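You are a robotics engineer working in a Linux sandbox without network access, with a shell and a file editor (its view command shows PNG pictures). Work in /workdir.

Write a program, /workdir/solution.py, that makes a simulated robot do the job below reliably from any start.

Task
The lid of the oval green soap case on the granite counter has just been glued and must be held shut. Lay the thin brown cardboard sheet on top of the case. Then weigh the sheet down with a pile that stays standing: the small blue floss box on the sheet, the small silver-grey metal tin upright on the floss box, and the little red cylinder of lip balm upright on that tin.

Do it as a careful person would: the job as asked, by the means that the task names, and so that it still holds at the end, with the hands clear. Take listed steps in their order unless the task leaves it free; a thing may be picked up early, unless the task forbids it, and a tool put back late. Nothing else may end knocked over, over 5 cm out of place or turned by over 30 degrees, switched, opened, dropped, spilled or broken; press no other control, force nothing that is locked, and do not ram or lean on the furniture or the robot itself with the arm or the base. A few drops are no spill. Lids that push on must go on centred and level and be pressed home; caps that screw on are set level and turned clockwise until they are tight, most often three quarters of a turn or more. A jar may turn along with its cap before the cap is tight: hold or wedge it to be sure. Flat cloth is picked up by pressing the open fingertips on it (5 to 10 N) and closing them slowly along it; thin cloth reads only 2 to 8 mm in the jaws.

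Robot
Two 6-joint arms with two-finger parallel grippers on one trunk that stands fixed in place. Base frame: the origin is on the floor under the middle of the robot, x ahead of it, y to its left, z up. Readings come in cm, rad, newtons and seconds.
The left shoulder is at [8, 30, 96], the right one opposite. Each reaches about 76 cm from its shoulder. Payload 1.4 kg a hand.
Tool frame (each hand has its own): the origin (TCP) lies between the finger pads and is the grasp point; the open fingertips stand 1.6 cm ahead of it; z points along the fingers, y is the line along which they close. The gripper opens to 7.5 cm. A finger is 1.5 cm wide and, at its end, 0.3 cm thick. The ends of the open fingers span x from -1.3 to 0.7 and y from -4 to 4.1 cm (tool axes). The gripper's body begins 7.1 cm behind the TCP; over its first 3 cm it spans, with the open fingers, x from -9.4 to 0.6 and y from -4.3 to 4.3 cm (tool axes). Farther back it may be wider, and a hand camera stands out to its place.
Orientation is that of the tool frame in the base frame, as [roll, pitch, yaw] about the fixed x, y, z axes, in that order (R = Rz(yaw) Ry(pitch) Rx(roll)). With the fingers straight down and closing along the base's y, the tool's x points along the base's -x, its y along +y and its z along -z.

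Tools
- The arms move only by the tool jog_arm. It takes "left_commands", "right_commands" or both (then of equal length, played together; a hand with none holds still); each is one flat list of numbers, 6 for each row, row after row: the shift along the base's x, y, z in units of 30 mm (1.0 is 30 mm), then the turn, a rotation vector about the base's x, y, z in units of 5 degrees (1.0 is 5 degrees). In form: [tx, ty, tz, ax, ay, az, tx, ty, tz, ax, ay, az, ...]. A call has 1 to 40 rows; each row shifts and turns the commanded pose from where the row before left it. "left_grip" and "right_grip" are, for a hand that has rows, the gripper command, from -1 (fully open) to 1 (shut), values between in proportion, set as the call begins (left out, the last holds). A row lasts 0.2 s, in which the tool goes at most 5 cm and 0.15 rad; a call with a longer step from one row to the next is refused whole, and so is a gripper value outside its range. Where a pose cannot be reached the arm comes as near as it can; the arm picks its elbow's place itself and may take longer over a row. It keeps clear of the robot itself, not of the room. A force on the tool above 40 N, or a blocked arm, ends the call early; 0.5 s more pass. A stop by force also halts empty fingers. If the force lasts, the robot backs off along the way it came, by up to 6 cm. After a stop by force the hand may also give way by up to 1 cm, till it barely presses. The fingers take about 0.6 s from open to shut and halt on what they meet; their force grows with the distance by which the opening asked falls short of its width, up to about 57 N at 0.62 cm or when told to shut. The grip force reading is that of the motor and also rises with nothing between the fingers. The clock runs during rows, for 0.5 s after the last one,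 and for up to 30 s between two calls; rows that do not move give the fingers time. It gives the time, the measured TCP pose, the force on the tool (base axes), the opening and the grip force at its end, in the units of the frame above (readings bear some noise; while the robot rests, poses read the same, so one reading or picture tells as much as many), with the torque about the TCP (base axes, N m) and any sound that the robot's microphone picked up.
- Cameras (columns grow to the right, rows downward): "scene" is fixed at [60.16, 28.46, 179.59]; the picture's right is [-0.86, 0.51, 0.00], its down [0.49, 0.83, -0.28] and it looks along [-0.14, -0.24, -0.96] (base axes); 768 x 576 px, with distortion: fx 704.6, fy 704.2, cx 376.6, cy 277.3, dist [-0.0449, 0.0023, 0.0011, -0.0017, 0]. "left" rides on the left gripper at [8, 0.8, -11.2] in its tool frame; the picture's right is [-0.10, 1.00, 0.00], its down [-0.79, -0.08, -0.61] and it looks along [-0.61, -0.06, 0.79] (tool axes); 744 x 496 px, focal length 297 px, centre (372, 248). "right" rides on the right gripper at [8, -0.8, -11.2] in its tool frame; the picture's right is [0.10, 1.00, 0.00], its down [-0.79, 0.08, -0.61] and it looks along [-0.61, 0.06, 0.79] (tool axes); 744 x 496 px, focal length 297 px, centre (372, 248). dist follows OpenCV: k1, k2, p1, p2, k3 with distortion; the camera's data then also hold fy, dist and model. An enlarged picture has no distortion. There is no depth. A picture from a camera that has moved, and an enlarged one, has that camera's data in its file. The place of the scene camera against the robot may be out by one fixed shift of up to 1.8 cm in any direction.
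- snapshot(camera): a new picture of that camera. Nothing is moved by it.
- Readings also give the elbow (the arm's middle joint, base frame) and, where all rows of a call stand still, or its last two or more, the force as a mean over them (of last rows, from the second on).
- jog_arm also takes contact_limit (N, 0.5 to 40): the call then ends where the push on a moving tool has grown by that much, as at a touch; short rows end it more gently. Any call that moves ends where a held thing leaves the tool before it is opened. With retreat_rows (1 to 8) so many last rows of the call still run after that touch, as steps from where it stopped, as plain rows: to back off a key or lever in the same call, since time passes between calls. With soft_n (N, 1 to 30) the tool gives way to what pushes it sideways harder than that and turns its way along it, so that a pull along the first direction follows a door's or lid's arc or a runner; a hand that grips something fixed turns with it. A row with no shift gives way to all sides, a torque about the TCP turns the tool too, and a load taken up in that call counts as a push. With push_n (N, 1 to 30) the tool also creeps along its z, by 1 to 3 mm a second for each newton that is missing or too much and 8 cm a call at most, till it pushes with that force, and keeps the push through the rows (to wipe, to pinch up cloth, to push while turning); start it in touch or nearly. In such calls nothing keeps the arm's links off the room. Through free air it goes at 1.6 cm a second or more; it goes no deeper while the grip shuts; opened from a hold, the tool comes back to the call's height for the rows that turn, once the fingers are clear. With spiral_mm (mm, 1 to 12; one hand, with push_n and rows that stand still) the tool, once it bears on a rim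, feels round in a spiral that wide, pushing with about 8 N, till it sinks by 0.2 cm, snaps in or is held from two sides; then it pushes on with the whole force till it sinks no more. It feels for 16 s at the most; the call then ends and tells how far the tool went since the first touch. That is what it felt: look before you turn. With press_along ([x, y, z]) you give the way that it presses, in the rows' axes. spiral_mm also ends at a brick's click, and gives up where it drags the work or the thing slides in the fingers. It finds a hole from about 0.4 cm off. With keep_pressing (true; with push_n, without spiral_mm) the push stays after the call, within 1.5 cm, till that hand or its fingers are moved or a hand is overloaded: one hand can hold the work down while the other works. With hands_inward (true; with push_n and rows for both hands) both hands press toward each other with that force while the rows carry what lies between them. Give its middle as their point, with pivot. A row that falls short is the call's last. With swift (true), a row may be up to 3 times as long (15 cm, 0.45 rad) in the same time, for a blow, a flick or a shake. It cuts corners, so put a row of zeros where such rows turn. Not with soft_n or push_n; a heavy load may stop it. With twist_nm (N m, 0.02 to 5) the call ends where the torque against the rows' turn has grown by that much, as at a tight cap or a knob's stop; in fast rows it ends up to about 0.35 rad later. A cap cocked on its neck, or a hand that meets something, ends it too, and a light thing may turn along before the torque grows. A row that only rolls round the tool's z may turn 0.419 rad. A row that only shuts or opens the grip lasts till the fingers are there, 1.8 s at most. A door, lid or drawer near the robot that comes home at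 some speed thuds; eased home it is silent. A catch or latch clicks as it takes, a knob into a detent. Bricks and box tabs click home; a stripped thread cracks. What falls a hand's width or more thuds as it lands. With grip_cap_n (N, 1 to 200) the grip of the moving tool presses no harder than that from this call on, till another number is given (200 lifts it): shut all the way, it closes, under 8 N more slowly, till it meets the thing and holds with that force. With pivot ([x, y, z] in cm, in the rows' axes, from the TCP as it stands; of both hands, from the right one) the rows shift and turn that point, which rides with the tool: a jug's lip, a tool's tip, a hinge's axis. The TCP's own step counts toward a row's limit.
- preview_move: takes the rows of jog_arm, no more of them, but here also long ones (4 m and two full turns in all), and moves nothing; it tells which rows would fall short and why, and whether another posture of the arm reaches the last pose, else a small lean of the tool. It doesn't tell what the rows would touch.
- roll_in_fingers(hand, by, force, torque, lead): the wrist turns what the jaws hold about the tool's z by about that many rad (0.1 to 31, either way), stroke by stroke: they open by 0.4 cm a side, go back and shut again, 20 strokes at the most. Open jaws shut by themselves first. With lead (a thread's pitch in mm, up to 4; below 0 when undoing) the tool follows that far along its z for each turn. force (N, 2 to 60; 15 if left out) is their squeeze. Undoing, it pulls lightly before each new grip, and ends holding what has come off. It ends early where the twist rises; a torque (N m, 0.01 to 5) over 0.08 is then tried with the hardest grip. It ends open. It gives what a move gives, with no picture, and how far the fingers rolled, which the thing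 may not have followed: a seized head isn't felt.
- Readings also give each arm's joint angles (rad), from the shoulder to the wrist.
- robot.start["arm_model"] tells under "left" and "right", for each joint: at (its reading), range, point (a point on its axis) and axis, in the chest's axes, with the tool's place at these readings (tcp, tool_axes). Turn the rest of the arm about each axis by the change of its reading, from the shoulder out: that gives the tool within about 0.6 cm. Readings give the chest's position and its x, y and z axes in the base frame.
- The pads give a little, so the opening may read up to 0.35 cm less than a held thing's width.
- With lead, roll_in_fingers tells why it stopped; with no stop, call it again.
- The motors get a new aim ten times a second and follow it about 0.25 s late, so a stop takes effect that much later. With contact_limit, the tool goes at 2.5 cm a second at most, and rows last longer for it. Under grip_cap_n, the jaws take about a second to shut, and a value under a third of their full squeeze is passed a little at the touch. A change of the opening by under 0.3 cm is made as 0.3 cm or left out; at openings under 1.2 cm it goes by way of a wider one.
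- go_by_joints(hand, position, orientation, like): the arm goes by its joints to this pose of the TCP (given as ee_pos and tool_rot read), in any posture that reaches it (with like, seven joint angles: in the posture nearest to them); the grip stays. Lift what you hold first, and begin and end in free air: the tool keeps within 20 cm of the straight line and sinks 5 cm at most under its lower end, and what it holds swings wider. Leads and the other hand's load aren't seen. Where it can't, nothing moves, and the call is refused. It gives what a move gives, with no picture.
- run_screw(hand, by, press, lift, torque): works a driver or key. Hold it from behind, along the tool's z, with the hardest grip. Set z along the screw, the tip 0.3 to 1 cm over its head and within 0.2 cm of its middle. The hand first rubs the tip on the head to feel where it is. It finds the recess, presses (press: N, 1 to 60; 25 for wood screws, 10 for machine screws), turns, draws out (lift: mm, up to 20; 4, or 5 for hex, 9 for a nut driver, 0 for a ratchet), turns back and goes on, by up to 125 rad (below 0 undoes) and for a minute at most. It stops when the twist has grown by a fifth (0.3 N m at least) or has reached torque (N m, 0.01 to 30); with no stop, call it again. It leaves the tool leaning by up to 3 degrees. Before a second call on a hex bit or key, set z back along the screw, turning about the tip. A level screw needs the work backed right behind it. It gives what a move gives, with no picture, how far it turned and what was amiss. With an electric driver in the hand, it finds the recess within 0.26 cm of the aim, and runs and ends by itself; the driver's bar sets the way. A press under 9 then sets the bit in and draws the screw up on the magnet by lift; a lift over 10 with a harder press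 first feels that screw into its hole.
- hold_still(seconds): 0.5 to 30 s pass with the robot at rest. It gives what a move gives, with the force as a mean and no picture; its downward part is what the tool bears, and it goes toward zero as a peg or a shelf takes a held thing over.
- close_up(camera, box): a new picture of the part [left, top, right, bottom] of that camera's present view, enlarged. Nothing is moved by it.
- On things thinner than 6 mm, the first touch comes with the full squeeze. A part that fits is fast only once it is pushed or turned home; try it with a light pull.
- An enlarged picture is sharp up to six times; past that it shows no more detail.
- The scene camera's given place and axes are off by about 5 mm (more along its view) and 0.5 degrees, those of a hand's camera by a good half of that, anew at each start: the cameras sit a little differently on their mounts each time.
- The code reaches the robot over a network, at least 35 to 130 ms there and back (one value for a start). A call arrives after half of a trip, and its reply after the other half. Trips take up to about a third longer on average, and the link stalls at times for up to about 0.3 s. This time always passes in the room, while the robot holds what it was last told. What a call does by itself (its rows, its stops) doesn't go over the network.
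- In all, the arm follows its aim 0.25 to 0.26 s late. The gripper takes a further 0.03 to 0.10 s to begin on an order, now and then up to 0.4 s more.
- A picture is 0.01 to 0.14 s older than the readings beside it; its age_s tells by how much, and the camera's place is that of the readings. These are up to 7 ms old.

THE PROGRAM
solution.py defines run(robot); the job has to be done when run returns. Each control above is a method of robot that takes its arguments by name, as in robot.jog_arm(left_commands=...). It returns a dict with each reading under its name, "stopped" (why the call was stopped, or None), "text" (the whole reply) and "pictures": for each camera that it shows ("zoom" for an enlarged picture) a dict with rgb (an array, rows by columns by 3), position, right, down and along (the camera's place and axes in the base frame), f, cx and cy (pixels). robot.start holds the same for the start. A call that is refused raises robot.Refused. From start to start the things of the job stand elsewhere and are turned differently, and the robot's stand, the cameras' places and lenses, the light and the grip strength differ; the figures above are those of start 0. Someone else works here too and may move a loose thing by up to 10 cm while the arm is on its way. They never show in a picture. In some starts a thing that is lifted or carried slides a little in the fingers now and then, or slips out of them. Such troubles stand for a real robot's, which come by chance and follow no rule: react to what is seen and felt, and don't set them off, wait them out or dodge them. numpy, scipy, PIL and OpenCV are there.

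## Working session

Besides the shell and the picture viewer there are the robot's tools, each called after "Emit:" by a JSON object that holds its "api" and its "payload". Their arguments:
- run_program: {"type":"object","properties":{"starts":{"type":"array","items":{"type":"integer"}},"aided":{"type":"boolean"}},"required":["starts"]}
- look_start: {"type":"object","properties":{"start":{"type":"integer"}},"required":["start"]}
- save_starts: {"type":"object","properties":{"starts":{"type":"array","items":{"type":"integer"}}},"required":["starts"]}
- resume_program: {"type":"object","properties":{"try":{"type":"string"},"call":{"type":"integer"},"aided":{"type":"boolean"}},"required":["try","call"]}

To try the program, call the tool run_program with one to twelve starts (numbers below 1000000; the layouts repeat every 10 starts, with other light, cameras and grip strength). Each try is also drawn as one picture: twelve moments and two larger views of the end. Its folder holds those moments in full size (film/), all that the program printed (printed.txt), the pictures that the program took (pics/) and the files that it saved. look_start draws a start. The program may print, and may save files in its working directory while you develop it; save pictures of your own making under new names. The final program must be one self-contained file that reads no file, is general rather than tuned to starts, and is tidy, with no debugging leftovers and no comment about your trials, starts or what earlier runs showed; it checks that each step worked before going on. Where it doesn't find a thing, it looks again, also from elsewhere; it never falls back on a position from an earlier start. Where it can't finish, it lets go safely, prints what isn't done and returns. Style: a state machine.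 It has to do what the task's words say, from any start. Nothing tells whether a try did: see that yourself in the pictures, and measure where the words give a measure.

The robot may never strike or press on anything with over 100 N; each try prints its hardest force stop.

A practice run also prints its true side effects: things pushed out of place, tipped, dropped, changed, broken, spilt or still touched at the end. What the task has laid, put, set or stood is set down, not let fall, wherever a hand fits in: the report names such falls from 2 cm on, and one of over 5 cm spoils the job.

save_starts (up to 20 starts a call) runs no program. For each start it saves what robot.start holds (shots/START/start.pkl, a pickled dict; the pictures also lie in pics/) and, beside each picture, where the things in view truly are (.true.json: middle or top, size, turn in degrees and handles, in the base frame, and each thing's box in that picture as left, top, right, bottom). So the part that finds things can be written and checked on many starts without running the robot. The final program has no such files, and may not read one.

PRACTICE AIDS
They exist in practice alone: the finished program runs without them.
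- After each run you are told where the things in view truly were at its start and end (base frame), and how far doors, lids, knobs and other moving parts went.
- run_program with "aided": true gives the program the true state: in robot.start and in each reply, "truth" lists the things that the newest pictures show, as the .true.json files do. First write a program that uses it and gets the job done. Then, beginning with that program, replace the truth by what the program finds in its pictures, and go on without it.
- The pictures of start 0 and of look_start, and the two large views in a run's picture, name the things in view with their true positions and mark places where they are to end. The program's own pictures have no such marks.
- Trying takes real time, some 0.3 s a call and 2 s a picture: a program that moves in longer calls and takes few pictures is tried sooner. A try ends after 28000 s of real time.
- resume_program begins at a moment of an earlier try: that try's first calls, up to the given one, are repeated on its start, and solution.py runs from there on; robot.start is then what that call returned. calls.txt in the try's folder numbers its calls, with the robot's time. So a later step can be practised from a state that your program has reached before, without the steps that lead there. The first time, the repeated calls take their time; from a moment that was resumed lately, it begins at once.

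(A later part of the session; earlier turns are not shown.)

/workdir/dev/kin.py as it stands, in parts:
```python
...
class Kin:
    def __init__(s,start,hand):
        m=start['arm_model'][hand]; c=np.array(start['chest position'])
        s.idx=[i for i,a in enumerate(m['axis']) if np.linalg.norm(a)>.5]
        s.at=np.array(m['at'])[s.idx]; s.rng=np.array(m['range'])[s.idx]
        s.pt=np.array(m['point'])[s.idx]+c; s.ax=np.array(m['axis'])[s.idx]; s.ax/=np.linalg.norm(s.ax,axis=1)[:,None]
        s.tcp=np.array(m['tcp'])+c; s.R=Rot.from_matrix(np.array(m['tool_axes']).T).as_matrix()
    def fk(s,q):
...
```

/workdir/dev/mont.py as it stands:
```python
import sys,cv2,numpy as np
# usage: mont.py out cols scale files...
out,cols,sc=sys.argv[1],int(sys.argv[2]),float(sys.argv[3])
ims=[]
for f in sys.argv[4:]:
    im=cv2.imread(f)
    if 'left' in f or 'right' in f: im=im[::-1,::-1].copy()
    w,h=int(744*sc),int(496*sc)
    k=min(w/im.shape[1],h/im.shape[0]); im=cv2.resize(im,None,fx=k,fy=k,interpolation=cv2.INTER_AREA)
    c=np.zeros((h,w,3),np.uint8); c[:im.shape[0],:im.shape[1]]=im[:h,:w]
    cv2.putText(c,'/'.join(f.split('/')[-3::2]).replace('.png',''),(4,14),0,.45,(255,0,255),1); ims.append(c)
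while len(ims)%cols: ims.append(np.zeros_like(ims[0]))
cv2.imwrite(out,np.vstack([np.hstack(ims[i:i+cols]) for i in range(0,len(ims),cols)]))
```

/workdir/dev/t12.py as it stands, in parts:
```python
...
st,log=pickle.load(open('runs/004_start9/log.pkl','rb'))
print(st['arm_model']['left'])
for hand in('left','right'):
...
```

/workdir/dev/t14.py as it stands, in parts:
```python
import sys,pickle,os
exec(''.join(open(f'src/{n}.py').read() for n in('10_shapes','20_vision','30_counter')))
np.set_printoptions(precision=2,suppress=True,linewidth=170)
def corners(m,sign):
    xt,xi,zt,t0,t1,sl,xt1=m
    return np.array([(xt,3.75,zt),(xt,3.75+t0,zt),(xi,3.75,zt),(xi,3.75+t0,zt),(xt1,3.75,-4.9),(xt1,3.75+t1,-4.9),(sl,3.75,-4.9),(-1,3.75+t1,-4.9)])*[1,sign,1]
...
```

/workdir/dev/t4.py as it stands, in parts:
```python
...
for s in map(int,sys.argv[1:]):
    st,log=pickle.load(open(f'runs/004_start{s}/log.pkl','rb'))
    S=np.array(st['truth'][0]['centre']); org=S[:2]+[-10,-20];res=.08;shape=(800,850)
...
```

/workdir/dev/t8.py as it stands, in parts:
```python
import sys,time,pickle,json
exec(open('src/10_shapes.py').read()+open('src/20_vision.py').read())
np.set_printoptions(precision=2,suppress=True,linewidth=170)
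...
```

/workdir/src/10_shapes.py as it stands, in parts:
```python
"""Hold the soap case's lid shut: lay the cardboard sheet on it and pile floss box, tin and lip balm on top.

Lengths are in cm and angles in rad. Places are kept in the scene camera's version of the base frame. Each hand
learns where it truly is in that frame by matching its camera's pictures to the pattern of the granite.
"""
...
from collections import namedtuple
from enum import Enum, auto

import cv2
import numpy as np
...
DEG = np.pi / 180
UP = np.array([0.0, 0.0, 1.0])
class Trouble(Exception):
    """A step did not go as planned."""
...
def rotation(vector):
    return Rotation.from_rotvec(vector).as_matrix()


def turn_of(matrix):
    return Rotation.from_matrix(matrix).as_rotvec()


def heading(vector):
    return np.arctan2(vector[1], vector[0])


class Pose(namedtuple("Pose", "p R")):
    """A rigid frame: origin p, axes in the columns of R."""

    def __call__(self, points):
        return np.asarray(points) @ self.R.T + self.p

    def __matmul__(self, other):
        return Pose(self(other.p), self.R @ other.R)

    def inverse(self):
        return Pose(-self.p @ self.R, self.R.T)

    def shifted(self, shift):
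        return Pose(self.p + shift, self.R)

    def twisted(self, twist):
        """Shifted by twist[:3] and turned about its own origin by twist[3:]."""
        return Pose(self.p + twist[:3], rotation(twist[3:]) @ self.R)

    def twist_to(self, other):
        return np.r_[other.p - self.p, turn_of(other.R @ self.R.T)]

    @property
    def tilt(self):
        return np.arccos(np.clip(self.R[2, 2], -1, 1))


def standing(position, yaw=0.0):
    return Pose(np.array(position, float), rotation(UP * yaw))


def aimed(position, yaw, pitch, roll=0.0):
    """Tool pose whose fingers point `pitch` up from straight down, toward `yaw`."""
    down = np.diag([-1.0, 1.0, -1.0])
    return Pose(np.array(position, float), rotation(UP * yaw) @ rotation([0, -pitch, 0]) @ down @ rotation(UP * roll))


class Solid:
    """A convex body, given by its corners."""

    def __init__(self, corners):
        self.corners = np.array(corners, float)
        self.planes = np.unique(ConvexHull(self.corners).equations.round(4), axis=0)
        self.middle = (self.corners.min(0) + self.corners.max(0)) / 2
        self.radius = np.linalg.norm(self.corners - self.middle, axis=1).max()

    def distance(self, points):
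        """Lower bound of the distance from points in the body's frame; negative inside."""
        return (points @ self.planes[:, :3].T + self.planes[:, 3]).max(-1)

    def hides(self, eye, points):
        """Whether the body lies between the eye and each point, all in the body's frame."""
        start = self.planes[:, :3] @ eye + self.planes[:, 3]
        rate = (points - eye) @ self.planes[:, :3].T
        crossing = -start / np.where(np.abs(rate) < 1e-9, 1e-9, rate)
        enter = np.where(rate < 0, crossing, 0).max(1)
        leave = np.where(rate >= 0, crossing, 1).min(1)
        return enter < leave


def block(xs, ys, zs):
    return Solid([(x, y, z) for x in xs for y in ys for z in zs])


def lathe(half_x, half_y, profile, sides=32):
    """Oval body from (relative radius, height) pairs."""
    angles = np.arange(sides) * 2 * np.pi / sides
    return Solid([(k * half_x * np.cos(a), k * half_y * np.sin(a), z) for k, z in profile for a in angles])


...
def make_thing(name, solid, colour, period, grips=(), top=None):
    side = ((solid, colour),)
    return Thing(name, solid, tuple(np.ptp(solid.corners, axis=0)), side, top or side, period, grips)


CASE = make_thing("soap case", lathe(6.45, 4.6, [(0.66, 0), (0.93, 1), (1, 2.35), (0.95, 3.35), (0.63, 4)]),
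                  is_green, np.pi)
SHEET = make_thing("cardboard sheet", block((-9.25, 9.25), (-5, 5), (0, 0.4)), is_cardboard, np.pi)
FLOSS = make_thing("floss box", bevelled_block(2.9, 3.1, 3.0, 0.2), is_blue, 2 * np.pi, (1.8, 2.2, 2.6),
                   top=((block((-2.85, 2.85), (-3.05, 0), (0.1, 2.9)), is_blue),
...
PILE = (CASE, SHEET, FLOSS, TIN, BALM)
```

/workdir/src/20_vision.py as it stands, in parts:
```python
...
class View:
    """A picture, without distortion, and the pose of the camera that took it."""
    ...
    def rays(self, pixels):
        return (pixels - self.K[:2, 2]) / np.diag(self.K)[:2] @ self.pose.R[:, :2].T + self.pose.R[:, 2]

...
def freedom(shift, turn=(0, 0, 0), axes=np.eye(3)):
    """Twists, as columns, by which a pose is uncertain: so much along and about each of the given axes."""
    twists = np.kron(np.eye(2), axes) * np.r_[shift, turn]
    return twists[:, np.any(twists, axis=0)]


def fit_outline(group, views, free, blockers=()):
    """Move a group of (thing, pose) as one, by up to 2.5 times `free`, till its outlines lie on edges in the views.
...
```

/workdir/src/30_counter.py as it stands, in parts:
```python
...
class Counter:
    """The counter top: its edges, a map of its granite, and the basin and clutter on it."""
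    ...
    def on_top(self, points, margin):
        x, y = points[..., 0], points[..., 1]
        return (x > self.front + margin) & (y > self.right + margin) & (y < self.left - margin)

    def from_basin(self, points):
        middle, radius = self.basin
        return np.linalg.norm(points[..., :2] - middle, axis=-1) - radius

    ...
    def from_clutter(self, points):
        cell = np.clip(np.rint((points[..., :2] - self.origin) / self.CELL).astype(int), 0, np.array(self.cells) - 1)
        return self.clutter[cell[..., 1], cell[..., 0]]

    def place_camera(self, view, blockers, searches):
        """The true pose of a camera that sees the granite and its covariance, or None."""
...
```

```bash
cd /workdir && python3 - <<'EOF'
s=open('src/10_shapes.py').read()
old=s[s.index("def heading(vector):"):s.index("class Solid:")]
new='''def heading(vector):
    return np.arctan2(vector[..., 1], vector[..., 0])


def level(yaw):
    return np.stack([np.cos(yaw), np.sin(yaw), np.zeros_like(yaw)], -1)


def combinations(*choices):
    """Every combination of the choices, as one array for each of them."""
    return [values.ravel() for values in np.meshgrid(*choices, indexing="ij")]


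class Pose(namedtuple("Pose", "p R")):
    """A rigid frame, or an array of them: origin p, axes in the columns of R."""

    def __call__(self, points):
        return points @ self.R.swapaxes(-1, -2) + (self.p[..., None, :] if np.ndim(points) > 1 else self.p)

    def __matmul__(self, other):
        return Pose((self.R @ other.p[..., None])[..., 0] + self.p, self.R @ other.R)

    def inverse(self):
        back = self.R.swapaxes(-1, -2)
        return Pose(-(back @ self.p[..., None])[..., 0], back)

    def at(self, index):
        return Pose(self.p[index], self.R[index])

    def shifted(self, shift):
        return Pose(self.p + shift, self.R)

    def twisted(self, twist):
        """Shifted by the first half of the twist and turned about its own origin by the second."""
        return Pose(self.p + twist[..., :3], rotation(twist[..., 3:]) @ self.R)

    def twist_to(self, other):
        return np.concatenate([other.p - self.p, turn_of(other.R @ self.R.swapaxes(-1, -2))], -1)

    @property
    def tilt(self):
        return np.arccos(np.clip(self.R[..., 2, 2], -1, 1))


def standing(position, yaw=0.0):
    return Pose(np.array(position, float), rotation(np.multiply.outer(yaw, UP)))


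def aimed(position, yaw, pitch, roll=0.0):
    """Tool pose whose fingers point `pitch` up from straight down, toward `yaw`."""
    angles = np.stack(np.broadcast_arrays(yaw, np.pi - pitch, roll), -1)
    axes = Rotation.from_euler("ZYZ", angles).as_matrix()
    return Pose(np.broadcast_to(position, angles.shape).astype(float), axes)


ORIGIN = standing((0, 0, 0))


'''
s=s.replace(old,new)
s=s.replace('''        self.planes = np.unique(ConvexHull(self.corners).equations.round(4), axis=0)
''','''        self.hull = ConvexHull(self.corners)
        self.planes = np.unique(self.hull.equations.round(4), axis=0)
''')
s=s.replace('''    def hides(self, eye, points):''','''    @cached_property
    def skin(self):
        """Points, about a centimetre apart, along the body's edges and across its faces."""
        starts, ends = (self.corners[np.roll(self.hull.simplices, k, 1).ravel()] for k in (0, 1))
        points = np.concatenate([np.linspace(a, b, 2 + int(np.linalg.norm(b - a))) for a, b in zip(starts, ends)])
        points = points[np.argsort(-np.linalg.norm(points - self.middle, axis=1))]
        return points[np.unique(np.floor((points - self.middle) / 1.3), axis=0, return_index=True)[1]]

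    def hides(self, eye, points):''')
s=s.replace("from enum import Enum, auto\n","from enum import Enum, auto\nfrom functools import cached_property\n")
open('src/10_shapes.py','w').write(s)
EOF
cat > src/40_arm.py <<'EOF'
# ---------------------------------------------------------------- the arms

WIDEST = 7.5
BLADE = np.array([(0.45, 0, 1.55), (0.45, 0.15, 1.55), (-0.6, 0, 1.55), (-0.6, 0.15, 1.55),
                  (0.8, 0, -4.9), (0.8, 2, -4.9), (-5.5, 0, -4.9), (-1, 2, -4.9)])
FINGERS = {side: make_thing("finger", Solid(BLADE * [1, side, 1]), is_dark, 0) for side in (1, -1)}
ROOTS = {side: block((-9.4, 0.7), (0, 2.4 * side), (-7.1, -4.9)) for side in (1, -1)}
RAIL = block((-9.4, 0.8), (-4.3, 4.3), (-9, -5))
MOTOR = Solid(lathe(1, 1, [(3, -9), (3.6, -15), (4.2, -18), (4.2, -27)], 8).corners - [4.45, 0, 0])
STALK = block((-1.5, 7.6), (-1.2, 1.2), (-12.4, -11.6))
CAMERA = block((-1, 1), (-1, 1), (-2, 0))
CUBE = block((-1, 1), (-1, 1), (-1, 1)).corners


def gripper(opening):
    """The (solid, pose) pairs of a gripper in its tool frame; the two blades come first."""
    jaws = {side: standing((0, side * opening / 2, 0)) for side in (1, -1)}
    return ([(FINGERS[side].solid, jaw) for side, jaw in jaws.items()]
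            + [(ROOTS[side], jaw) for side, jaw in jaws.items()] + [(RAIL, ORIGIN)])


def span(twists):
    """Length of twists, a turn counting as the way of a point 25 cm from its axis."""
    return np.linalg.norm(twists * [1, 1, 1, 25, 25, 25], axis=-1)


def lever(arms):
    """Matrices that carry a twist over to a point that lies `arms` from its origin."""
    out = np.tile(np.eye(6), (*arms.shape[:-1], 1, 1))
    out[..., :3, 3:] = np.cross(arms[..., None, :], np.eye(3))
    return out


class Chain:
    """An arm's kinematics, and a Kalman filter for how far its tool truly is from where the motors tell."""

    # The causes of that error: shift, turn and scale of the map, offsets of the joints, shift and turn of the tool.
    SPREADS = np.repeat([2.0, 0.5 * DEG, 0.004, 3 * DEG, 0.4, 2 * DEG], [3, 3, 1, 6, 3, 3])
    SCATTER = np.diag(np.repeat([0.1, 0.2 * DEG], 3) ** 2)

    def __init__(self, model, chest):
        self.joints = np.any(model["axis"], axis=1)
        self.zero = np.array(model["at"])[self.joints]
        self.low, self.high = np.array(model["range"])[self.joints].T
        self.points = np.array(model["point"])[self.joints] + chest
        self.axes = np.array(model["axis"])[self.joints]
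        self.axes /= np.linalg.norm(self.axes, axis=1, keepdims=True)
        self.tool = Pose(model["tcp"] + chest, Rotation.from_matrix(np.transpose(model["tool_axes"])).as_matrix())
        upper, fore = np.diff(self.points[1:4], axis=0)
        self.low[2] = self.zero[2] - np.arccos(upper @ fore / np.linalg.norm(upper) / np.linalg.norm(fore)) + 0.2
        self.errors, self.doubts = np.zeros(len(self.SPREADS)), np.diag(self.SPREADS ** 2)

    def nominal(self, postures):
        """Tool poses as the motors tell them, their Jacobians, and the places of the joints."""
        frame, pivots, axes = ORIGIN, [], []
        for point, axis, angles in zip(self.points, self.axes, (postures - self.zero).T):
            turn = rotation(np.multiply.outer(angles, axis))
            frame = frame @ Pose(point - turn @ point, turn)
            pivots.append(frame(point))
            axes.append(frame.R @ axis)
        tool, pivots, axes = frame @ self.tool, np.stack(pivots, -2), np.stack(axes, -2)
        return tool, np.concatenate([np.cross(axes, tool.p[..., None, :] - pivots), axes], -1).swapaxes(-1, -2), pivots

    def causes(self, tool, jacobian):
        """The twist of the tool that each cause of error brings about."""
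        arms = tool.p - self.tool.p
        in_tool, scale = np.zeros_like(jacobian), np.zeros_like(jacobian[..., :1])
        in_tool[..., :3, :3] = in_tool[..., 3:, 3:] = tool.R
        scale[..., :3, 0] = arms
        return np.concatenate([lever(arms), scale, jacobian, in_tool], -1)

    def forward(self, postures):
        tool, jacobian, _ = self.nominal(postures)
        return tool.twisted(self.causes(tool, jacobian) @ self.errors)

    def solve(self, poses, seed):
        """Postures for an array of poses, and how far each keeps from the joints' limits (-1: out of reach)."""
        weights = np.array([0.05, 0.05, 0.05, 1, 1, 1])
        postures = np.broadcast_to(seed, (len(poses.p), 6))
        for _ in range(30):
            tool, jacobian, _ = self.nominal(postures)
            miss = tool.twisted(self.causes(tool, jacobian) @ self.errors).twist_to(poses) * weights
            if np.abs(miss).max() < 2e-4:
                break
            jacobian = jacobian * weights[:, None]
            across = jacobian.swapaxes(1, 2)
            step = (across @ np.linalg.solve(jacobian @ across + 1e-3 * np.eye(6), miss[..., None]))[..., 0]
            step /= np.maximum(1, np.abs(step).max(1, keepdims=True) / 0.5)
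            postures = np.clip(postures + step, self.low, self.high)
        slack = np.minimum(postures - self.low, self.high - postures).min(1)
        return postures, np.where(np.abs(miss).max(1) < 3e-3, slack, -1.0)

    def doubt(self, postures):
        """Uncertainty of the true tool pose, as a span."""
        causes = self.causes(*self.nominal(postures)[:2])
        return span(np.sqrt(np.einsum("...ij,jk,...ik->...i", causes, self.doubts, causes)))

    def learn(self, posture, error, covariance):
        """Take in a measured error, unless it is at odds with the earlier ones."""
        causes = self.causes(*self.nominal(posture)[:2])
        surprise = error - causes @ self.errors
        trust = np.linalg.inv(causes @ self.doubts @ causes.T + covariance + self.SCATTER)
        if surprise @ trust @ surprise > 60:
            return False
        gain = self.doubts @ causes.T @ trust
        self.errors = self.errors + gain @ surprise
        self.doubts = self.doubts - gain @ causes @ self.doubts
        return True


class Arm(Chain):
    """One arm of the robot with its gripper and camera."""

    def __init__(self, robot, side):
        super().__init__(robot.start["arm_model"][side], np.array(robot.start["chest position"]))
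        self.robot, self.side = robot, side
        self.shoulder = self.points[0]
        self.read(robot.start)
        self.stated_mount = self.mount = self.reading.inverse() @ View(robot.start["pictures"][side]).pose
        self.load = None

    def read(self, reply):
        self.posture = np.array(reply[f"{self.side}_joint angles"])[self.joints]
        axes = Rotation.from_euler("xyz", reply[f"{self.side}_tool_rot"]).as_matrix()
        self.reading = Pose(np.array(reply[f"{self.side}_ee_pos"]), axes)
        self.opening = reply[f"{self.side}_grip_width"]

    @property
    def pose(self):
        return self.reading.twisted(self.causes(*self.nominal(self.posture)[:2]) @ self.errors)

    def parts(self, opening):
        return gripper(opening) + [(MOTOR, ORIGIN), (STALK, ORIGIN), (CAMERA, self.mount)]

    def skin(self, opening, load=None):
        """Points on the hand and on a (thing, pose) in it, and the distance that each is to keep from all else."""
        parts = self.parts(opening) + ([(load[0].solid, load[1])] if load else [])
        margins = [0.5, 0.5] + [0.8] * 6 + [0.5]
        points = [pose(solid.skin) for solid, pose in parts]
        return np.concatenate(points), np.concatenate([np.full(len(p), m) for p, m in zip(points, margins)])

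    def jaws(self):
        """What hides things from the hand's own camera."""
        tool = self.pose
        return [(solid, tool @ pose) for solid, pose in gripper(self.opening)]

    def bulk(self):
        """What hides things from the scene camera."""
        tool, pivots = self.pose, self.nominal(self.posture)[2]
        links = [Solid(np.r_[a + 4.5 * CUBE, b + 4.5 * CUBE]) for a, b in zip(pivots[1:4], pivots[2:5])]
        return [(solid, tool @ pose) for solid, pose in self.parts(self.opening)] + [(link, ORIGIN) for link in links]

    # ---- moving

    def jog(self, twists, **options):
        rows = np.r_[twists, np.zeros((1, 6))] / np.repeat([3, 5 * DEG], 3)
        for first in range(0, len(rows), 40):
            commands = {f"{self.side}_commands": rows[first:first + 40].ravel().tolist()}
            reply = self.robot.jog_arm(**commands, **options)
            self.read(reply)
            if reply["stopped"]:
                raise Trouble(f"the {self.side} arm was stopped: {reply['stopped']}")

    def trace(self, postures, step):
        """Postures along straight lines through the given ones, at most `step` apart and closer at both ends."""
        fine = np.concatenate([np.linspace(a, b, 12) for a, b in zip(postures, postures[1:])])
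        tools = self.nominal(fine)[0]
        way = np.r_[0, np.cumsum(span(tools.at(np.s_[:-1]).twist_to(tools.at(np.s_[1:]))) + 1e-9)]
        count = np.arange(2 + int(way[-1] / step + min(2.0, way[-1] / step)))
        marks = np.r_[0, np.cumsum(np.minimum(3, 1 + np.minimum(count, count[::-1])))]
        return np.array([np.interp(marks * way[-1] / marks[-1], way, angles) for angles in fine.T]).T

    def follow(self, postures, step):
        tools = self.nominal(self.trace(postures, step))[0]
        self.jog(tools.at(np.s_[:-1]).twist_to(tools.at(np.s_[1:])))

    def slide(self, twist, step=0.6):
        """Move the tool in a straight line."""
        shares = np.linspace(0, 1, 2 + int(span(twist) / 2))
        poses = self.forward(self.posture).twisted(np.outer(shares, twist))
        self.follow(self.solve(poses, self.posture)[0], step)

    def settle(self, goal, tolerance=0.15, step=0.6):
        """Slide to a pose and take up what the soft joints leave of the way."""
        for _ in range(6):
            twist = self.pose.twist_to(goal)
            if np.abs(twist[:3]).max() < tolerance and np.abs(twist[3:]).max() < 0.1 * tolerance:
                break
            self.slide(twist, step)

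    def open(self, opening=WIDEST):
        self.jog(np.zeros((1, 6)), **{f"{self.side}_grip": float(np.clip(1 - 2 * opening / WIDEST, -1, 1))})

    def shut(self, force):
        self.jog(np.zeros((6, 6)), grip_cap_n=force, **{f"{self.side}_grip": 1.0})

    # ---- seeing

    def look(self):
        view = View(self.robot.snapshot(camera=self.side)["pictures"][self.side])
        self.reading = view.pose @ self.stated_mount.inverse()
        view.pose = self.pose @ self.mount
        return view

    def find_fingers(self):
        """Correct the camera's place on the hand by where it sees the open fingers."""
        views = [View(self.robot.start["pictures"][self.side]), self.look()]
        for view in views:
            view.pose = self.stated_mount
        fingers = [(FINGERS[side], standing((0, side * WIDEST / 2, 0))) for side in (1, -1)]
        fit = fit_outline(fingers, views, freedom([0.3] * 3, [0.005] * 3), gripper(WIDEST)[2:])
        if fit.edge > 0.35:
            self.mount = fingers[0][1] @ fit.pose.inverse() @ self.stated_mount

    def locate(self, view, counter, blockers):
        """Learn from the granite in a view that was just taken where the hand truly is."""
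        searches = (60, 12, 4) if self.doubt(self.posture) > 2 else (24, 6) if self.doubt(self.posture) > 0.6 else (10, 4)
        placed = counter.place_camera(view, blockers + self.jaws(), searches)
        if placed is None:
            return False
        camera, covariance = placed
        tool = camera @ self.mount.inverse()
        carry = lever(tool.p - camera.p)
        learnt = self.learn(self.posture, self.reading.twist_to(tool), carry @ covariance @ carry.T)
        view.pose = self.pose @ self.mount
        return learnt


EOF
cat > dev/t15.py <<'EOF'
import sys,pickle,time
exec(''.join(open(f'src/{n}.py').read() for n in('10_shapes','20_vision','30_counter','40_arm')))
np.set_printoptions(precision=2,suppress=True,linewidth=170)
sys.path.insert(0,'dev'); import kin
print(np.abs(aimed((0,0,0),.3,.7,-.4).R-kin.tool(.3,.7,-.4)).max(), np.abs(lever(np.array([1.,2,3]))@np.r_[0,0,0,.1,.2,.7]-np.r_[np.cross([.1,.2,.7],[1,2,3]),.1,.2,.7]).max())
for s in map(int,sys.argv[1:]):
    st,log=pickle.load(open(f'runs/004_start{s}/log.pkl','rb'))
    class R:
        start=st
        def snapshot(self,camera): return {'pictures':{camera:self.pic}}
    rb=R(); C=Counter([View(p) for c,r,p in log if c not in('left','right')],86,(28,-25),(100,70))
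    for hand in('left','right'):
        a=Arm(rb,hand); L=[(r,p) for c,r,p in log if c==hand]; out=[]; t0=time.time()
        for k,(r,p) in enumerate(L):
            a.read(r); rb.pic=p
            if k==0: a.find_fingers(); print(s,hand,'low',a.low[2],'mount',a.stated_mount.twist_to(a.mount)[:3],len(a.skin(7.5)[0]))
            v=a.look(); before=a.pose; d=a.doubt(a.posture); ok=a.locate(v,C,[]); out.append(f"{d:.1f}/{span(before.twist_to(a.pose)):.2f}" if ok else '-')
        print(' '.join(out),round(time.time()-t0), a.errors[:3],a.errors[6])
EOF
python3 dev/t15.py 0 9
```

```text
4.440892098500626e-16 0.0
0 left low 0.4403303769188201 mount [-0.64 -0.06  0.36] 512
6.8/2.09 0.8/0.22 0.7/0.27 0.5/0.19 0.2/0.14 0.4/0.18 0.3/0.12 0.3/0.16 0.2/0.08 0.2/0.07 0.1/0.04 0.1/0.01 0.2/0.05 0.2/0.02 0.1/0.03 0.1/0.02 - 0.1/0.02 0.1/0.02 0.1/0.02 - 0.1/0.02 0.1/0.02 0.1/0.04 0.1/0.01 0.1/0.04 3 [ 1.06 -1.08  0.17] -0.004437377604370122
0 right low 0.4401205505717372 mount [ 0.42 -0.24 -0.28] 512
6.7/2.67 0.8/0.78 0.4/0.47 0.2/0.06 0.4/0.45 0.2/0.15 - 0.9/1.45 0.4/0.21 0.2/0.09 0.2/0.07 0.2/0.04 1 [ 2.49 -1.18  0.58] -0.002417173347820109
9 left low 0.439809684447025 mount [-0.62  0.04  0.55] 512
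6.8/1.87 0.7/0.33 0.6/0.59 0.5/0.50 0.2/0.13 - - 0.3/0.38 0.3/0.20 0.2/0.10 0.1/0.12 0.1/0.02 0.2/0.12 - 0.1/0.04 0.1/0.06 - 0.1/0.05 0.1/0.04 0.1/0.03 - 0.1/0.03 0.1/0.05 0.1/0.01 0.1/0.02 0.1/0.02 3 [-1.62  0.74  0.55] -0.010768717541598609
9 right low 0.440297946207771 mount [0.16 0.14 0.06] 512
6.7/1.15 0.8/0.11 0.3/0.12 0.2/0.06 0.3/0.14 0.2/0.11 0.9/0.28 0.3/0.04 0.2/0.17 0.2/0.05 0.2/0.04 0.1/0.03 2 [-1.53  0.56  0.47] -0.002219224212029838
```

```bash
cd /workdir
python3 - <<'EOF'
s=open('src/10_shapes.py').read()
s=s.replace("is_blue, 2 * np.pi, (1.8, 2.2, 2.6),","is_blue, 2 * np.pi, (1.9, 2.3),")
open('src/10_shapes.py','w').write(s)
EOF
cat > src/50_planning.py <<'EOF'
# ---------------------------------------------------------------- planning

STANDOFF = 7.0
HOVER = 2.0
FAR = 6.0


class Room:
    """The counter, and the poses of the things that rest on it or on the pile."""

    PLINTH = block((-8, 17), (-42, 42), (78, 85.5))
    CLUTTER_HEIGHT = 20.0

    def __init__(self, counter):
        self.counter, self.poses = counter, {}

    def solids(self, without=()):
        return [(thing.solid, pose) for thing, pose in self.poses.items() if thing not in without]

    def from_things(self, points, without=()):
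        out = np.full(points.shape[:-1], FAR)
        for solid, pose in self.solids(without):
            near = np.linalg.norm(points - pose(solid.middle), axis=-1) < solid.radius + FAR
            out[near] = np.minimum(out[near], solid.distance(pose.inverse()(points[near])))
        return out

    def from_furniture(self, points):
        counter = self.counter
        wall = np.maximum(counter.left - points[..., 1], counter.front - 5 - points[..., 0])
        clutter = np.maximum(counter.from_clutter(points), points[..., 2] - counter.z - self.CLUTTER_HEIGHT)
        slab = counter.slab.distance(counter.corner.inverse()(points))
        return np.minimum.reduce([wall, clutter, slab, self.PLINTH.distance(points)])

    def clearance(self, tools, skin, without=()):
        """The room that a hand has to spare at each of an array of tool poses."""
        points, margins = tools(skin[0]), skin[1]
        return (np.minimum(self.from_things(points, without), self.from_furniture(points)) - margins).min(-1)


def route(arm, room, goal, wanted=2.0):
    """Postures by which an arm gets to a goal posture, well clear of everything and with its load kept low."""
    skin = arm.skin(arm.opening, arm.load)
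    ends = arm.forward(np.array([arm.posture, goal]))
    spare = room.clearance(ends, skin)
    lifts, backs = combinations((0, 2, 4, 7, 10, 14), (0, 4, 9))
    layers = [arm.posture[None]]
    for share in (0, 0.5, 1):
        seed = arm.posture + share * (goal - arm.posture)
        place = ends.p[0] + share * (ends.p[1] - ends.p[0])
        places = place + np.outer(lifts, UP) - np.outer(backs, level(heading(place - arm.shoulder)))
        layers.append(arm.solve(Pose(places, np.tile(arm.forward(seed).R, (len(places), 1, 1))), seed)[0])
    layers.append(goal[None])

    def effort(before, after):
        i, j = combinations(range(len(before)), range(len(after)))
        start, stop = arm.forward(before).at(i), arm.forward(after).at(j)
        cost = span(start.twist_to(stop))
        if arm.load:
            counter, way = room.counter, np.linspace(start.p, stop.p, 5)
            exposed = ~counter.on_top(way, 2.0) | (counter.from_basin(way) < 3.0)
            cost *= 1 + (0.1 * (way[..., 2] - counter.z) + 2.0 * exposed).mean(0)
        return cost.reshape(len(before), -1)

    @cache
    def risk(layer, i, j):
        before, after = layers[layer][i], layers[layer + 1][j]
        length = span(arm.forward(before).twist_to(arm.forward(after)))
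        tools = arm.forward(np.linspace(before, after, 2 + int(length / 1.5)))
        away = np.linalg.norm(tools.p[:, None] - ends.p, axis=-1)
        clear = room.clearance(tools, skin)
        if np.any(clear < np.minimum(0, (spare - 0.1 + 0.1 * away).min(1))):
            return np.inf
        return 15 * length * np.maximum(np.minimum(wanted, (spare + 0.4 * away).min(1)) - clear, 0).mean()

    efforts = [effort(before, after) for before, after in zip(layers, layers[1:])]
    totals = efforts[0][0, :, None, None] + efforts[1][:, :, None] + efforts[2] + efforts[3][:, 0]
    best, chosen = np.inf, None
    for flat in np.argsort(totals, axis=None):
        cost, nodes = totals.flat[flat], (0, *np.unravel_index(flat, totals.shape), 0)
        if cost > best - 2:
            break
        for layer in (0, 3, 1, 2):
            cost += risk(layer, nodes[layer], nodes[layer + 1]) if cost < best else 0
        if cost < best:
            best, chosen = cost, nodes
    if chosen is None:
        raise Trouble(f"the {arm.side} arm has no clear way")
    return np.array([layer[k] for layer, k in zip(layers, chosen)])


def backed(tools, share=1.0):
    return tools.shifted(-share * STANDOFF * tools.R[..., 2])


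def opening_for(thing):
    return 6.0 if thing is SHEET else min(WIDEST, thing.size[0] + 2.4)


def holds(thing):
    """Tool poses in a thing's frame by which to hold it, in arrays that come to the same once it is held."""
    if thing is SHEET:
        half_x, half_y, half_z = np.array(thing.size) / 2
        edges = [((x, -half_y, half_z), 90 * DEG) for x in (-7.5, -5, 0, 5, 7.5)] + [((-half_x, 0, half_z), 0.0)]
        ends, backs = combinations((0, np.pi), (0.0, 0.3, 0.6))
        for (place, inward), skew, roll in product(edges, (-40, -20, 0, 20, 40), (-90, 90)):
            tools = aimed(place - np.outer(backs, level(inward)), inward + skew * DEG + 0 * ends, 90 * DEG, roll * DEG)
            yield standing((0, 0, 0), ends) @ tools
    else:
        yaws = np.arange(0, 360, 90 if thing.period else 10) * DEG
        for height, pitch in product(thing.grips, np.arange(20, 86, 5) * DEG):
            yield aimed((0, 0, height), yaws, pitch)


def leaned(thing, poses, hold, lean, rim=np.inf):
    """Tool poses that hold a thing at its poses, tipped nose down till it rests on its far edge or on a `rim`."""
    tools = poses @ hold
    ahead = level(heading(tools.R[..., 2]))
    extent = np.abs((ahead[..., None, :] @ poses.R)[..., 0, :]) @ thing.size / 2
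    reach = np.sum((poses.p - tools.p) * ahead, -1) + np.minimum(extent, rim)
    return tools.twisted(np.concatenate([np.multiply.outer(reach * np.sin(lean), UP),
                                         np.cross(UP, ahead) * np.asarray(lean)[..., None]], -1))


def leans(thing):
    return np.array([3, 6, 9, 12] if thing is SHEET else [0]) * DEG


def rate(arm, room, thing, tools):
    """How well an arm can come to each tool pose, work the fingers there and leave; below zero: not at all."""
    merits = np.full(len(tools.p), -1.0)
    skin = arm.skin(opening_for(thing))
    askew = 1 - np.sum(level(heading(tools.p - arm.shoulder)) * tools.R[..., 2], -1)
    live = np.nonzero(np.abs(tools.R[:, 2, 2]) + 1.2 - askew > 0.4)[0]
    clear = np.full(len(live), np.inf)
    for share in (0, 1, 0.6, 0.3):
        clear = np.minimum(clear, room.clearance(backed(tools.at(live), share), skin, [thing]))
        live, clear = live[clear > 0], clear[clear > 0]
        if not len(live):
            return merits
    tools = tools.at(live)
    postures, slack = arm.solve(tools, arm.facing(tools))
    for other in (backed(tools), tools.shifted(HOVER * UP)):
        slack = np.minimum(slack, arm.solve(other, postures)[1] + 0.05)
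    ease = 2 - np.exp(-clear / 0.6) - np.exp(-slack / 0.2) - 0.1 * askew[live]
    merits[live] = np.where(slack > 0.02, ease, -1.0)
    return merits


def best_pick(arm, room, thing, pose, group):
    """Merit, tool pose and hold of the best way to take up a thing by one of a group of holds."""
    k, lean = combinations(range(len(group.p)), leans(thing))
    tools = leaned(thing, pose, group.at(k), lean)
    merits = rate(arm, room, thing, tools)
    if thing is SHEET:
        merits -= 3 * lean + 0.25 * (k % 3)
    best = merits.argmax()
    return merits[best], tools.at(best), group.at(k[best])


def best_place(arm, room, thing, spot, hold):
    """Merit and tool pose of the best way to set a held thing down with its foot on a spot."""
    swing, lean = combinations(np.arange(-50, 51, 10) * DEG, leans(thing))
    yaws = heading(spot - arm.shoulder) + swing - heading(hold.R[:, 2])
    rim = 3.5 if spot[2] > room.counter.z + 1 else np.inf
    tools = leaned(thing, standing(spot, yaws), hold, lean, rim)
    merits = rate(arm, room, thing, tools) - 3 * lean
    return merits.max(), tools.at(merits.argmax())


# `pick` is the tool's pose at which the thing is gripped; `spot` is where its foot is to go.
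Plan = namedtuple("Plan", "merit arm thing pick hold spot")


def plan_move(arms, room, thing, pose, spot):
    """The best plan to bring a thing from a pose to a spot, or None."""
    best = None
    for arm, group in product(arms, list(holds(thing))):
        pick_merit, pick, hold = best_pick(arm, room, thing, pose, group)
        if pick_merit > 0 and (best is None or pick_merit + 2 > best.merit):
            place_merit, _ = best_place(arm, room, thing, spot, hold)
            merit = pick_merit + place_merit - 0.3 * (thing is not SHEET) * abs(np.pi - hold.tilt - 50 * DEG)
            if place_merit > 0 and (best is None or merit > best.merit):
                best = Plan(merit, arm, thing, pick, hold, spot)
    return best


def lift_off(arm, room):
    """The shift that lifts a load and takes it away from whatever stands close by."""
    points, margins = arm.skin(arm.opening, arm.load)
    shifts = np.r_[[(0, 0, 0)], 1.5 * level(np.arange(8) * 45 * DEG)] + HOVER * UP
    way = arm.pose(points) + np.multiply.outer((0.3, 0.6, 1.0), shifts)[:, :, None]
    clear = np.minimum(room.from_things(way) - margins, 1.0).min(-1).sum(0)
    crowded = (room.from_furniture(way[-1]) - margins).min(-1) < 0
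    return shifts[np.argmax(clear - 5 * crowded - 0.2 * np.linalg.norm(shifts, axis=1))]


EOF
python3 - <<'EOF'
s=open('src/10_shapes.py').read()
s=s.replace("from functools import cached_property\n","from functools import cache, cached_property\nfrom itertools import product\n")
open('src/10_shapes.py','w').write(s)
s=open('src/40_arm.py').read()
s=s.replace('''    def solve(self, poses, seed):''','''    def facing(self, poses):
        """Postures that face an array of poses, from which to solve for them."""
        postures = np.tile([0.0, 0.3, 1.7, 0.3, np.pi / 2, 0.0], (len(poses.p), 1))
        postures[:, 0] = self.axes[0, 2] * heading(poses.p - self.points[0])
        return postures

    def solve(self, poses, seed):''')
open('src/40_arm.py','w').write(s)
EOF
cat > dev/t16.py <<'EOF'
import sys,pickle,time,json
exec(''.join(open(f'src/{n}.py').read() for n in('10_shapes','20_vision','30_counter','40_arm','50_planning')))
np.set_printoptions(precision=1,suppress=True,linewidth=170)
N={'soap case':'soap box','tin':'small tin'}
def desc(t): return f"y{np.degrees(heading(t.R[:,2])):.0f} p{180-np.degrees(t.tilt):.0f}"
for s in map(int,sys.argv[1:]):
    d=pickle.load(open(f'shots/{s}/start.pkl','rb')); T={t['name']:t for t in json.load(open(f'shots/{s}/pics/000_scene.true.json'))['things']}
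    class R: start=d
    arms=[Arm(R,h) for h in('left','right')]
    v=View(d['pictures']['scene']); C=Counter([v],86,(28,-25),(100,70)); S=T['cardboard sheet']['centre']
    C.front,C.right,C.left=S[0]-3,S[1]-13.75,S[1]+40; C.corner=standing((C.front,C.right,86)); room=Room(C)
    for th in PILE:
        t=T[N.get(th.name,th.name)]; room.poses[th]=standing((*t['centre'][:2],86),t['yaw']*DEG)
    spot=room.poses[CASE].p+4*UP; line=f'{s}:'
    for th in PILE[1:]:
        t0=time.time(); p=plan_move(arms,room,th,room.poses[th],spot); t1=time.time()
        if p is None: line+=' | NONE'; break
        a=p.arm; m,pl=best_place(a,room,th,spot,p.hold)
        a.posture=a.solve(aimed([(24,np.sign(a.shoulder[1])*29,102)],[0],30*DEG),a.zero)[0][0]; a.opening=opening_for(th)
        sol=lambda t:a.solve(t.at(None),a.facing(t.at(None)))[0][0]
        r=route(a,room,sol(backed(p.pick))); a.posture=sol(p.pick); a.reading=a.forward(a.posture); a.load=(th,p.hold.inverse()); a.opening=th.size[2 if th is SHEET else 0]; del room.poses[th]
        sh=lift_off(a,room); a.posture=sol(p.pick.shifted(sh)); r=route(a,room,sol(pl.shifted(HOVER*UP))); a.load=None
        line+=f" | {a.side[0]} {p.merit-m:.1f}+{m:.1f} {p.hold.p[0] if th is SHEET else p.hold.p[2]:.1f} {desc(p.pick)} > {desc(pl)} {t1-t0:.0f}s {time.time()-t1:.0f}s"
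        room.poses[th]=standing(spot,heading((pl@p.hold.inverse()).R[:,0])); spot=spot+UP*th.size[2]
    print(line)
EOF
python3 dev/t16.py 0 1 2 3 4 5 6 7 8 9
```

```text
0: | r 0.8+1.7 7.5 y0 p78 > y43 p87 4s 0s | NONE
1: | r 0.8+1.7 7.5 y20 p81 > y55 p87 3s 0s | l 1.6+1.7 2.3 y4 p65 > y-19 p65 1s 0s | l 1.8+2.0 5.2 y-27 p60 > y-19 p60 3s 0s | l 1.9+2.0 4.5 y30 p65 > y-19 p65 3s 0s
2: | r 0.7+1.5 7.5 y20 p78 > y66 p87 3s 0s | NONE
3: | r 0.8+1.7 7.5 y20 p78 > y56 p87 3s 0s | l 1.5+1.7 2.3 y41 p65 > y-27 p65 1s 0s | l 1.9+1.6 5.2 y4 p60 > y-27 p60 2s 0s | r 1.8+2.0 4.5 y20 p80 > y26 p80 4s 0s
4: | r 0.9+1.6 7.5 y40 p78 > y55 p87 3s 0s | l 1.6+1.7 2.3 y-14 p65 > y-20 p65 1s 0s | l 1.7+1.9 5.2 y60 p50 > y-20 p50 2s 1s | l 1.9+2.0 4.5 y-30 p65 > y-20 p65 3s 0s
5: | r 0.8+1.6 7.5 y20 p78 > y69 p87 3s 0s | l 1.5+1.7 2.3 y-16 p65 > y-31 p65 1s 0s | l 1.9+1.9 5.2 y-29 p55 > y-31 p55 3s 0s | r 1.9+2.0 4.5 y30 p65 > y29 p65 3s 0s
6: | r 0.8+1.5 7.5 y20 p78 > y72 p87 3s 0s | l 1.2+1.0 2.3 y5 p30 > y-33 p30 0s 0s | l 1.9+2.0 5.2 y-46 p50 > y-33 p50 3s 0s | r 1.9+2.0 4.5 y30 p60 > y32 p60 3s 0s
7: | r 0.8+1.6 7.5 y20 p78 > y64 p87 3s 0s | NONE
8: | l 0.9+1.7 7.5 y0 p78 > y6 p87 3s 0s | l 1.6+1.7 2.3 y-21 p65 > y-24 p65 1s 0s | l 1.9+1.9 5.2 y14 p55 > y-24 p55 2s 0s | l 1.9+1.9 4.5 y20 p65 > y-24 p65 3s 0s
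9: | r 0.8+1.7 7.5 y0 p78 > y32 p87 4s 0s | l 1.6+1.1 2.3 y-10 p70 > y-28 p70 1s 0s | r 1.7+2.0 5.2 y26 p85 > y22 p85 3s 0s | r 1.8+1.9 4.5 y20 p80 > y22 p80 3s 0s
```

```bash
cd /workdir && cat > dev/t17.py <<'EOF'
src=open('dev/t16.py').read(); exec(src[:src.index('for s in map')])
for s in map(int,sys.argv[1:]):
    d=pickle.load(open(f'shots/{s}/start.pkl','rb')); T={t['name']:t for t in json.load(open(f'shots/{s}/pics/000_scene.true.json'))['things']}
    class R: start=d
    arms=[Arm(R,h) for h in('left','right')]
    v=View(d['pictures']['scene']); C=Counter([v],86,(28,-25),(100,70)); S=T['cardboard sheet']['centre']
    C.front,C.right,C.left=S[0]-3,S[1]-13.75,S[1]+40; C.corner=standing((C.front,C.right,86)); room=Room(C)
    for th in PILE:
        t=T[N.get(th.name,th.name)]; room.poses[th]=standing((*t['centre'][:2],86),t['yaw']*DEG)
    F=room.poses[FLOSS]; print(s,'floss',F.p-S,T['floss box']['yaw'],'tin in floss frame',F.inverse()(room.poses[TIN].p))
    a=arms[0]; sk=a.skin(7.5)
    for pitch in (30,45,60,70):
        t=F@aimed((0,0,2.3),np.arange(4)*90*DEG,pitch*DEG)
        print(pitch,np.degrees(heading(t.R[...,2])),np.min([(room.from_things(backed(t,k)(sk[0]),[FLOSS])-sk[1]).min(1) for k in(0,.3,.6,1)],0),(room.from_furniture(t(sk[0]))-sk[1]).min(1),a.solve(t,a.facing(t))[1])
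EOF
python3 dev/t17.py 0 2 7
```

```text
0 floss [ 2.5 28.8 -0.2] -90.0 tin in floss frame [ 7.3 -0.5  0. ]
30 [-90.   0.  90. 180.] [ 3.  -1.   0.5 -0.7] [-4.5  0.2  0.2  0.2] [-1.   0.9 -1.  -1. ]
45 [ -90.    0.   90. -180.] [ 3.8 -0.7 -1.1 -0.3] [-8.5  0.4  0.4  0.4] [-1.   1.3 -1.  -1. ]
60 [ -90.    0.   90. -180.] [ 3.9 -0.3 -2.5  0.5] [-12.4   0.6  -1.3  -1.3] [-1.  1. -1. -1.]
70 [ -90.    0.   90. -180.] [ 3.8 -0.1 -2.8  0.6] [-14.3   0.8  -2.   -2. ] [-1.   0.8 -1.  -1. ]
2 floss [ 3.5 28.2 -0.2] 2.0 tin in floss frame [-2.6 -7.9  0. ]
30 [   2.   92. -178.  -88.] [-1.4  1.   0.6  2.8] [ 0.2  0.2  0.2 -3.9] [ 1.1  0.3 -1.   0.3]
45 [   2.   92. -178.  -88.] [-1.2 -1.7  1.3  3.7] [ 0.4  0.4  0.4 -7.9] [ 0.9  0.2 -1.   0.2]
60 [   2.   92. -178.  -88.] [-1.3 -2.1  1.4  3.7] [  0.6  -1.3  -1.3 -12.1] [ 0.6 -1.  -1.  -1. ]
70 [   2.   92. -178.  -88.] [-1.  -3.1  1.4  3.6] [  0.8  -2.1  -2.1 -14. ] [ 0.5 -1.  -1.  -1. ]
7 floss [ 0.4 28.7 -0.2] 36.0 tin in floss frame [-6.1 -8.4  0. ]
30 [  36.  126. -144.  -54.] [0.5 1.4 2.2 3. ] [ 0.2  0.2  0.2 -2.1] [ 1.1 -1.  -1.   0.6]
45 [  36.  126. -144.  -54.] [-0.8 -0.3  3.7  4.5] [ 0.4  0.4 -2.5 -3.8] [ 0.9 -1.  -1.   0.7]
60 [  36.  126. -144.  -54.] [-0.9 -1.8  3.7  4.5] [ 0.6 -1.1 -5.3 -3.8] [ 0.6 -1.  -1.   0.5]
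70 [  36.  126. -144.  -54.] [-0.9 -2.8  3.7  4.4] [ 0.8 -1.9 -6.9 -3.6] [ 0.5 -1.  -1.   0.3]
```

```bash
cd /workdir && python3 - <<'EOF'
import json,numpy as np
for s in (2,3,9,14):
    T={}
    for cam in('scene','right','left'):
        for t in json.load(open(f'shots/{s}/pics/000_{cam}.true.json'))['things']: T[t['name']]=t
    S=np.array(T['cardboard sheet']['centre']); S[2]=0
    print(s,[(n,list(np.round(np.array(t.get('centre',t.get('top')))-S).astype(int).tolist())) for n,t in T.items() if n not in('cardboard sheet','soap box','floss box','small tin','lip balm')])
EOF
python3 dev/mont.py dev/m.png 2 1 shots/14/pics/000_scene.png shots/3/pics/000_scene.png; ls runs/004_start9/pics | tail -14 | head -30 | tr '\n' ' '
```

```text
2 [('body lotion bottle', [4, 38, 93]), ('body lotion pump', [4, 37, 103]), ('hand wash bottle', [12, 38, 92]), ('hand wash pump', [12, 38, 100]), ('soap tub', [23, 35, 89]), ('round soap cake', [23, 35, 90]), ('lid', [19, -63, 78]), ('stand mirror glass', [11, -56, 58])]
3 [('body lotion bottle', [4, 38, 93]), ('body lotion pump', [4, 37, 103]), ('hand wash bottle', [12, 38, 92]), ('hand wash pump', [12, 38, 100]), ('soap tub', [23, 35, 89]), ('round soap cake', [23, 35, 90]), ('lid', [19, -63, 78]), ('stand mirror glass', [11, -56, 58]), ('washbasin tap', [30, 35, 107]), ('cleaning alcohol bottle', [19, -63, 64]), ('stand mirror', [11, -56, 54])]
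9 [('body lotion bottle', [4, 38, 93]), ('body lotion pump', [4, 37, 103]), ('hand wash bottle', [12, 38, 92]), ('hand wash pump', [12, 38, 100]), ('soap tub', [23, 35, 89]), ('round soap cake', [23, 35, 90])]
14 [('body lotion bottle', [4, 38, 93]), ('body lotion pump', [4, 37, 103]), ('hand wash bottle', [12, 38, 92]), ('lid', [19, -63, 78]), ('hand wash pump', [12, 38, 100]), ('stand mirror glass', [11, -56, 58]), ('wooden box', [1, -66, 55]), ('soap tub', [23, 35, 89]), ('round soap cake', [23, 35, 90]), ('bag of rags', [15, -73, 66]), ('cleaning alcohol bottle', [19, -63, 64])]
084_right.json 084_right.png 087_right.json 087_right.png 089_right.json 089_right.png 091_right.json 091_right.png 093_right.json 093_right.png 096_right.json 096_right.png 098_right.json 098_right.png 
```

View /workdir/dev/m.png

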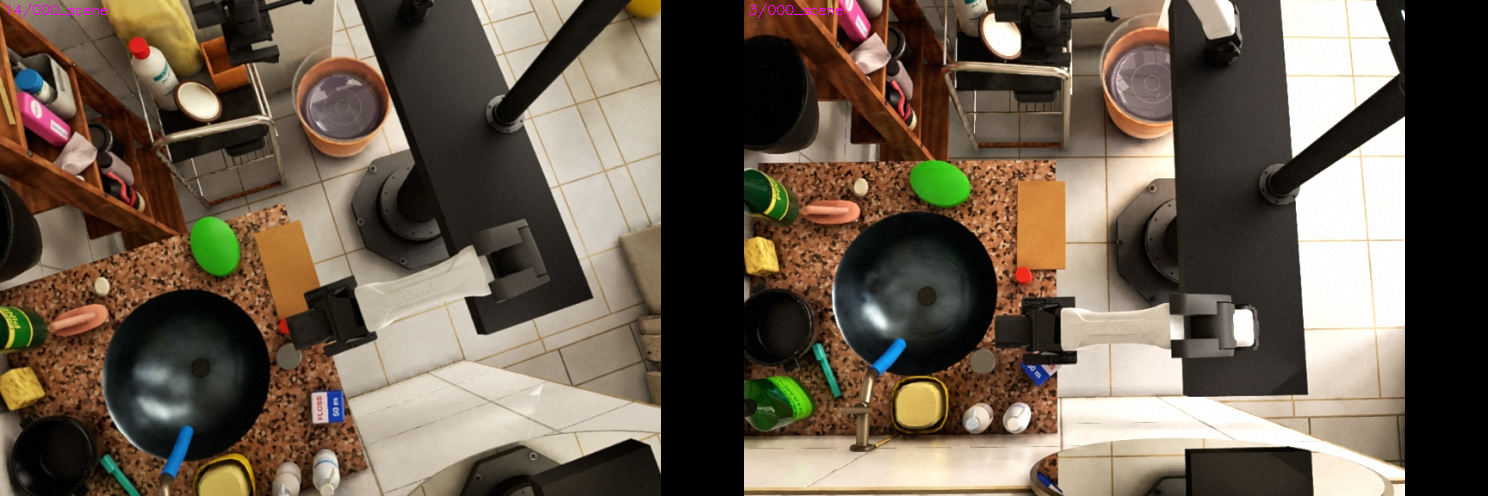

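```bash
cd /workdir && python3 - <<'EOF'
import json,pickle
exec(''.join(open(f'src/{n}.py').read() for n in('10_shapes','20_vision')))
def ray(s,px):
    d=pickle.load(open(f'shots/{s}/start.pkl','rb')); v=View(d['pictures']['scene'])
    S=np.array([t for t in json.load(open(f'shots/{s}/pics/000_scene.true.json'))['things'] if t['name']=='cardboard sheet'][0]['centre'])*[1,1,0]
    r=v.rays(np.array([px])*576/496)[0]; return v.pose.p-S,r/np.linalg.norm(r)
for name,a,b in(('rail front',(272,118),(1067-744,72)),('rail back',(160,142),(948-744,68)),('cup',(198,99),(1001-744,35))):
    A=np.zeros((3,3));B=np.zeros(3)
    for o,r in(ray(14,a),ray(3,b)): M=np.eye(3)-np.outer(r,r);A+=M;B+=M@o
    print(name,np.linalg.solve(A,B).round())
EOF
python3 dev/mont.py dev/m.png 2 0.9 runs/004_start9/pics/09[68]_right.png runs/004_start9/pics/07?_right.png 2>&1 | tail -1
```

```text
rail front [ -3. -23. 107.]
rail back [ 19. -30.  95.]
cup [  8. -28. 113.]
```

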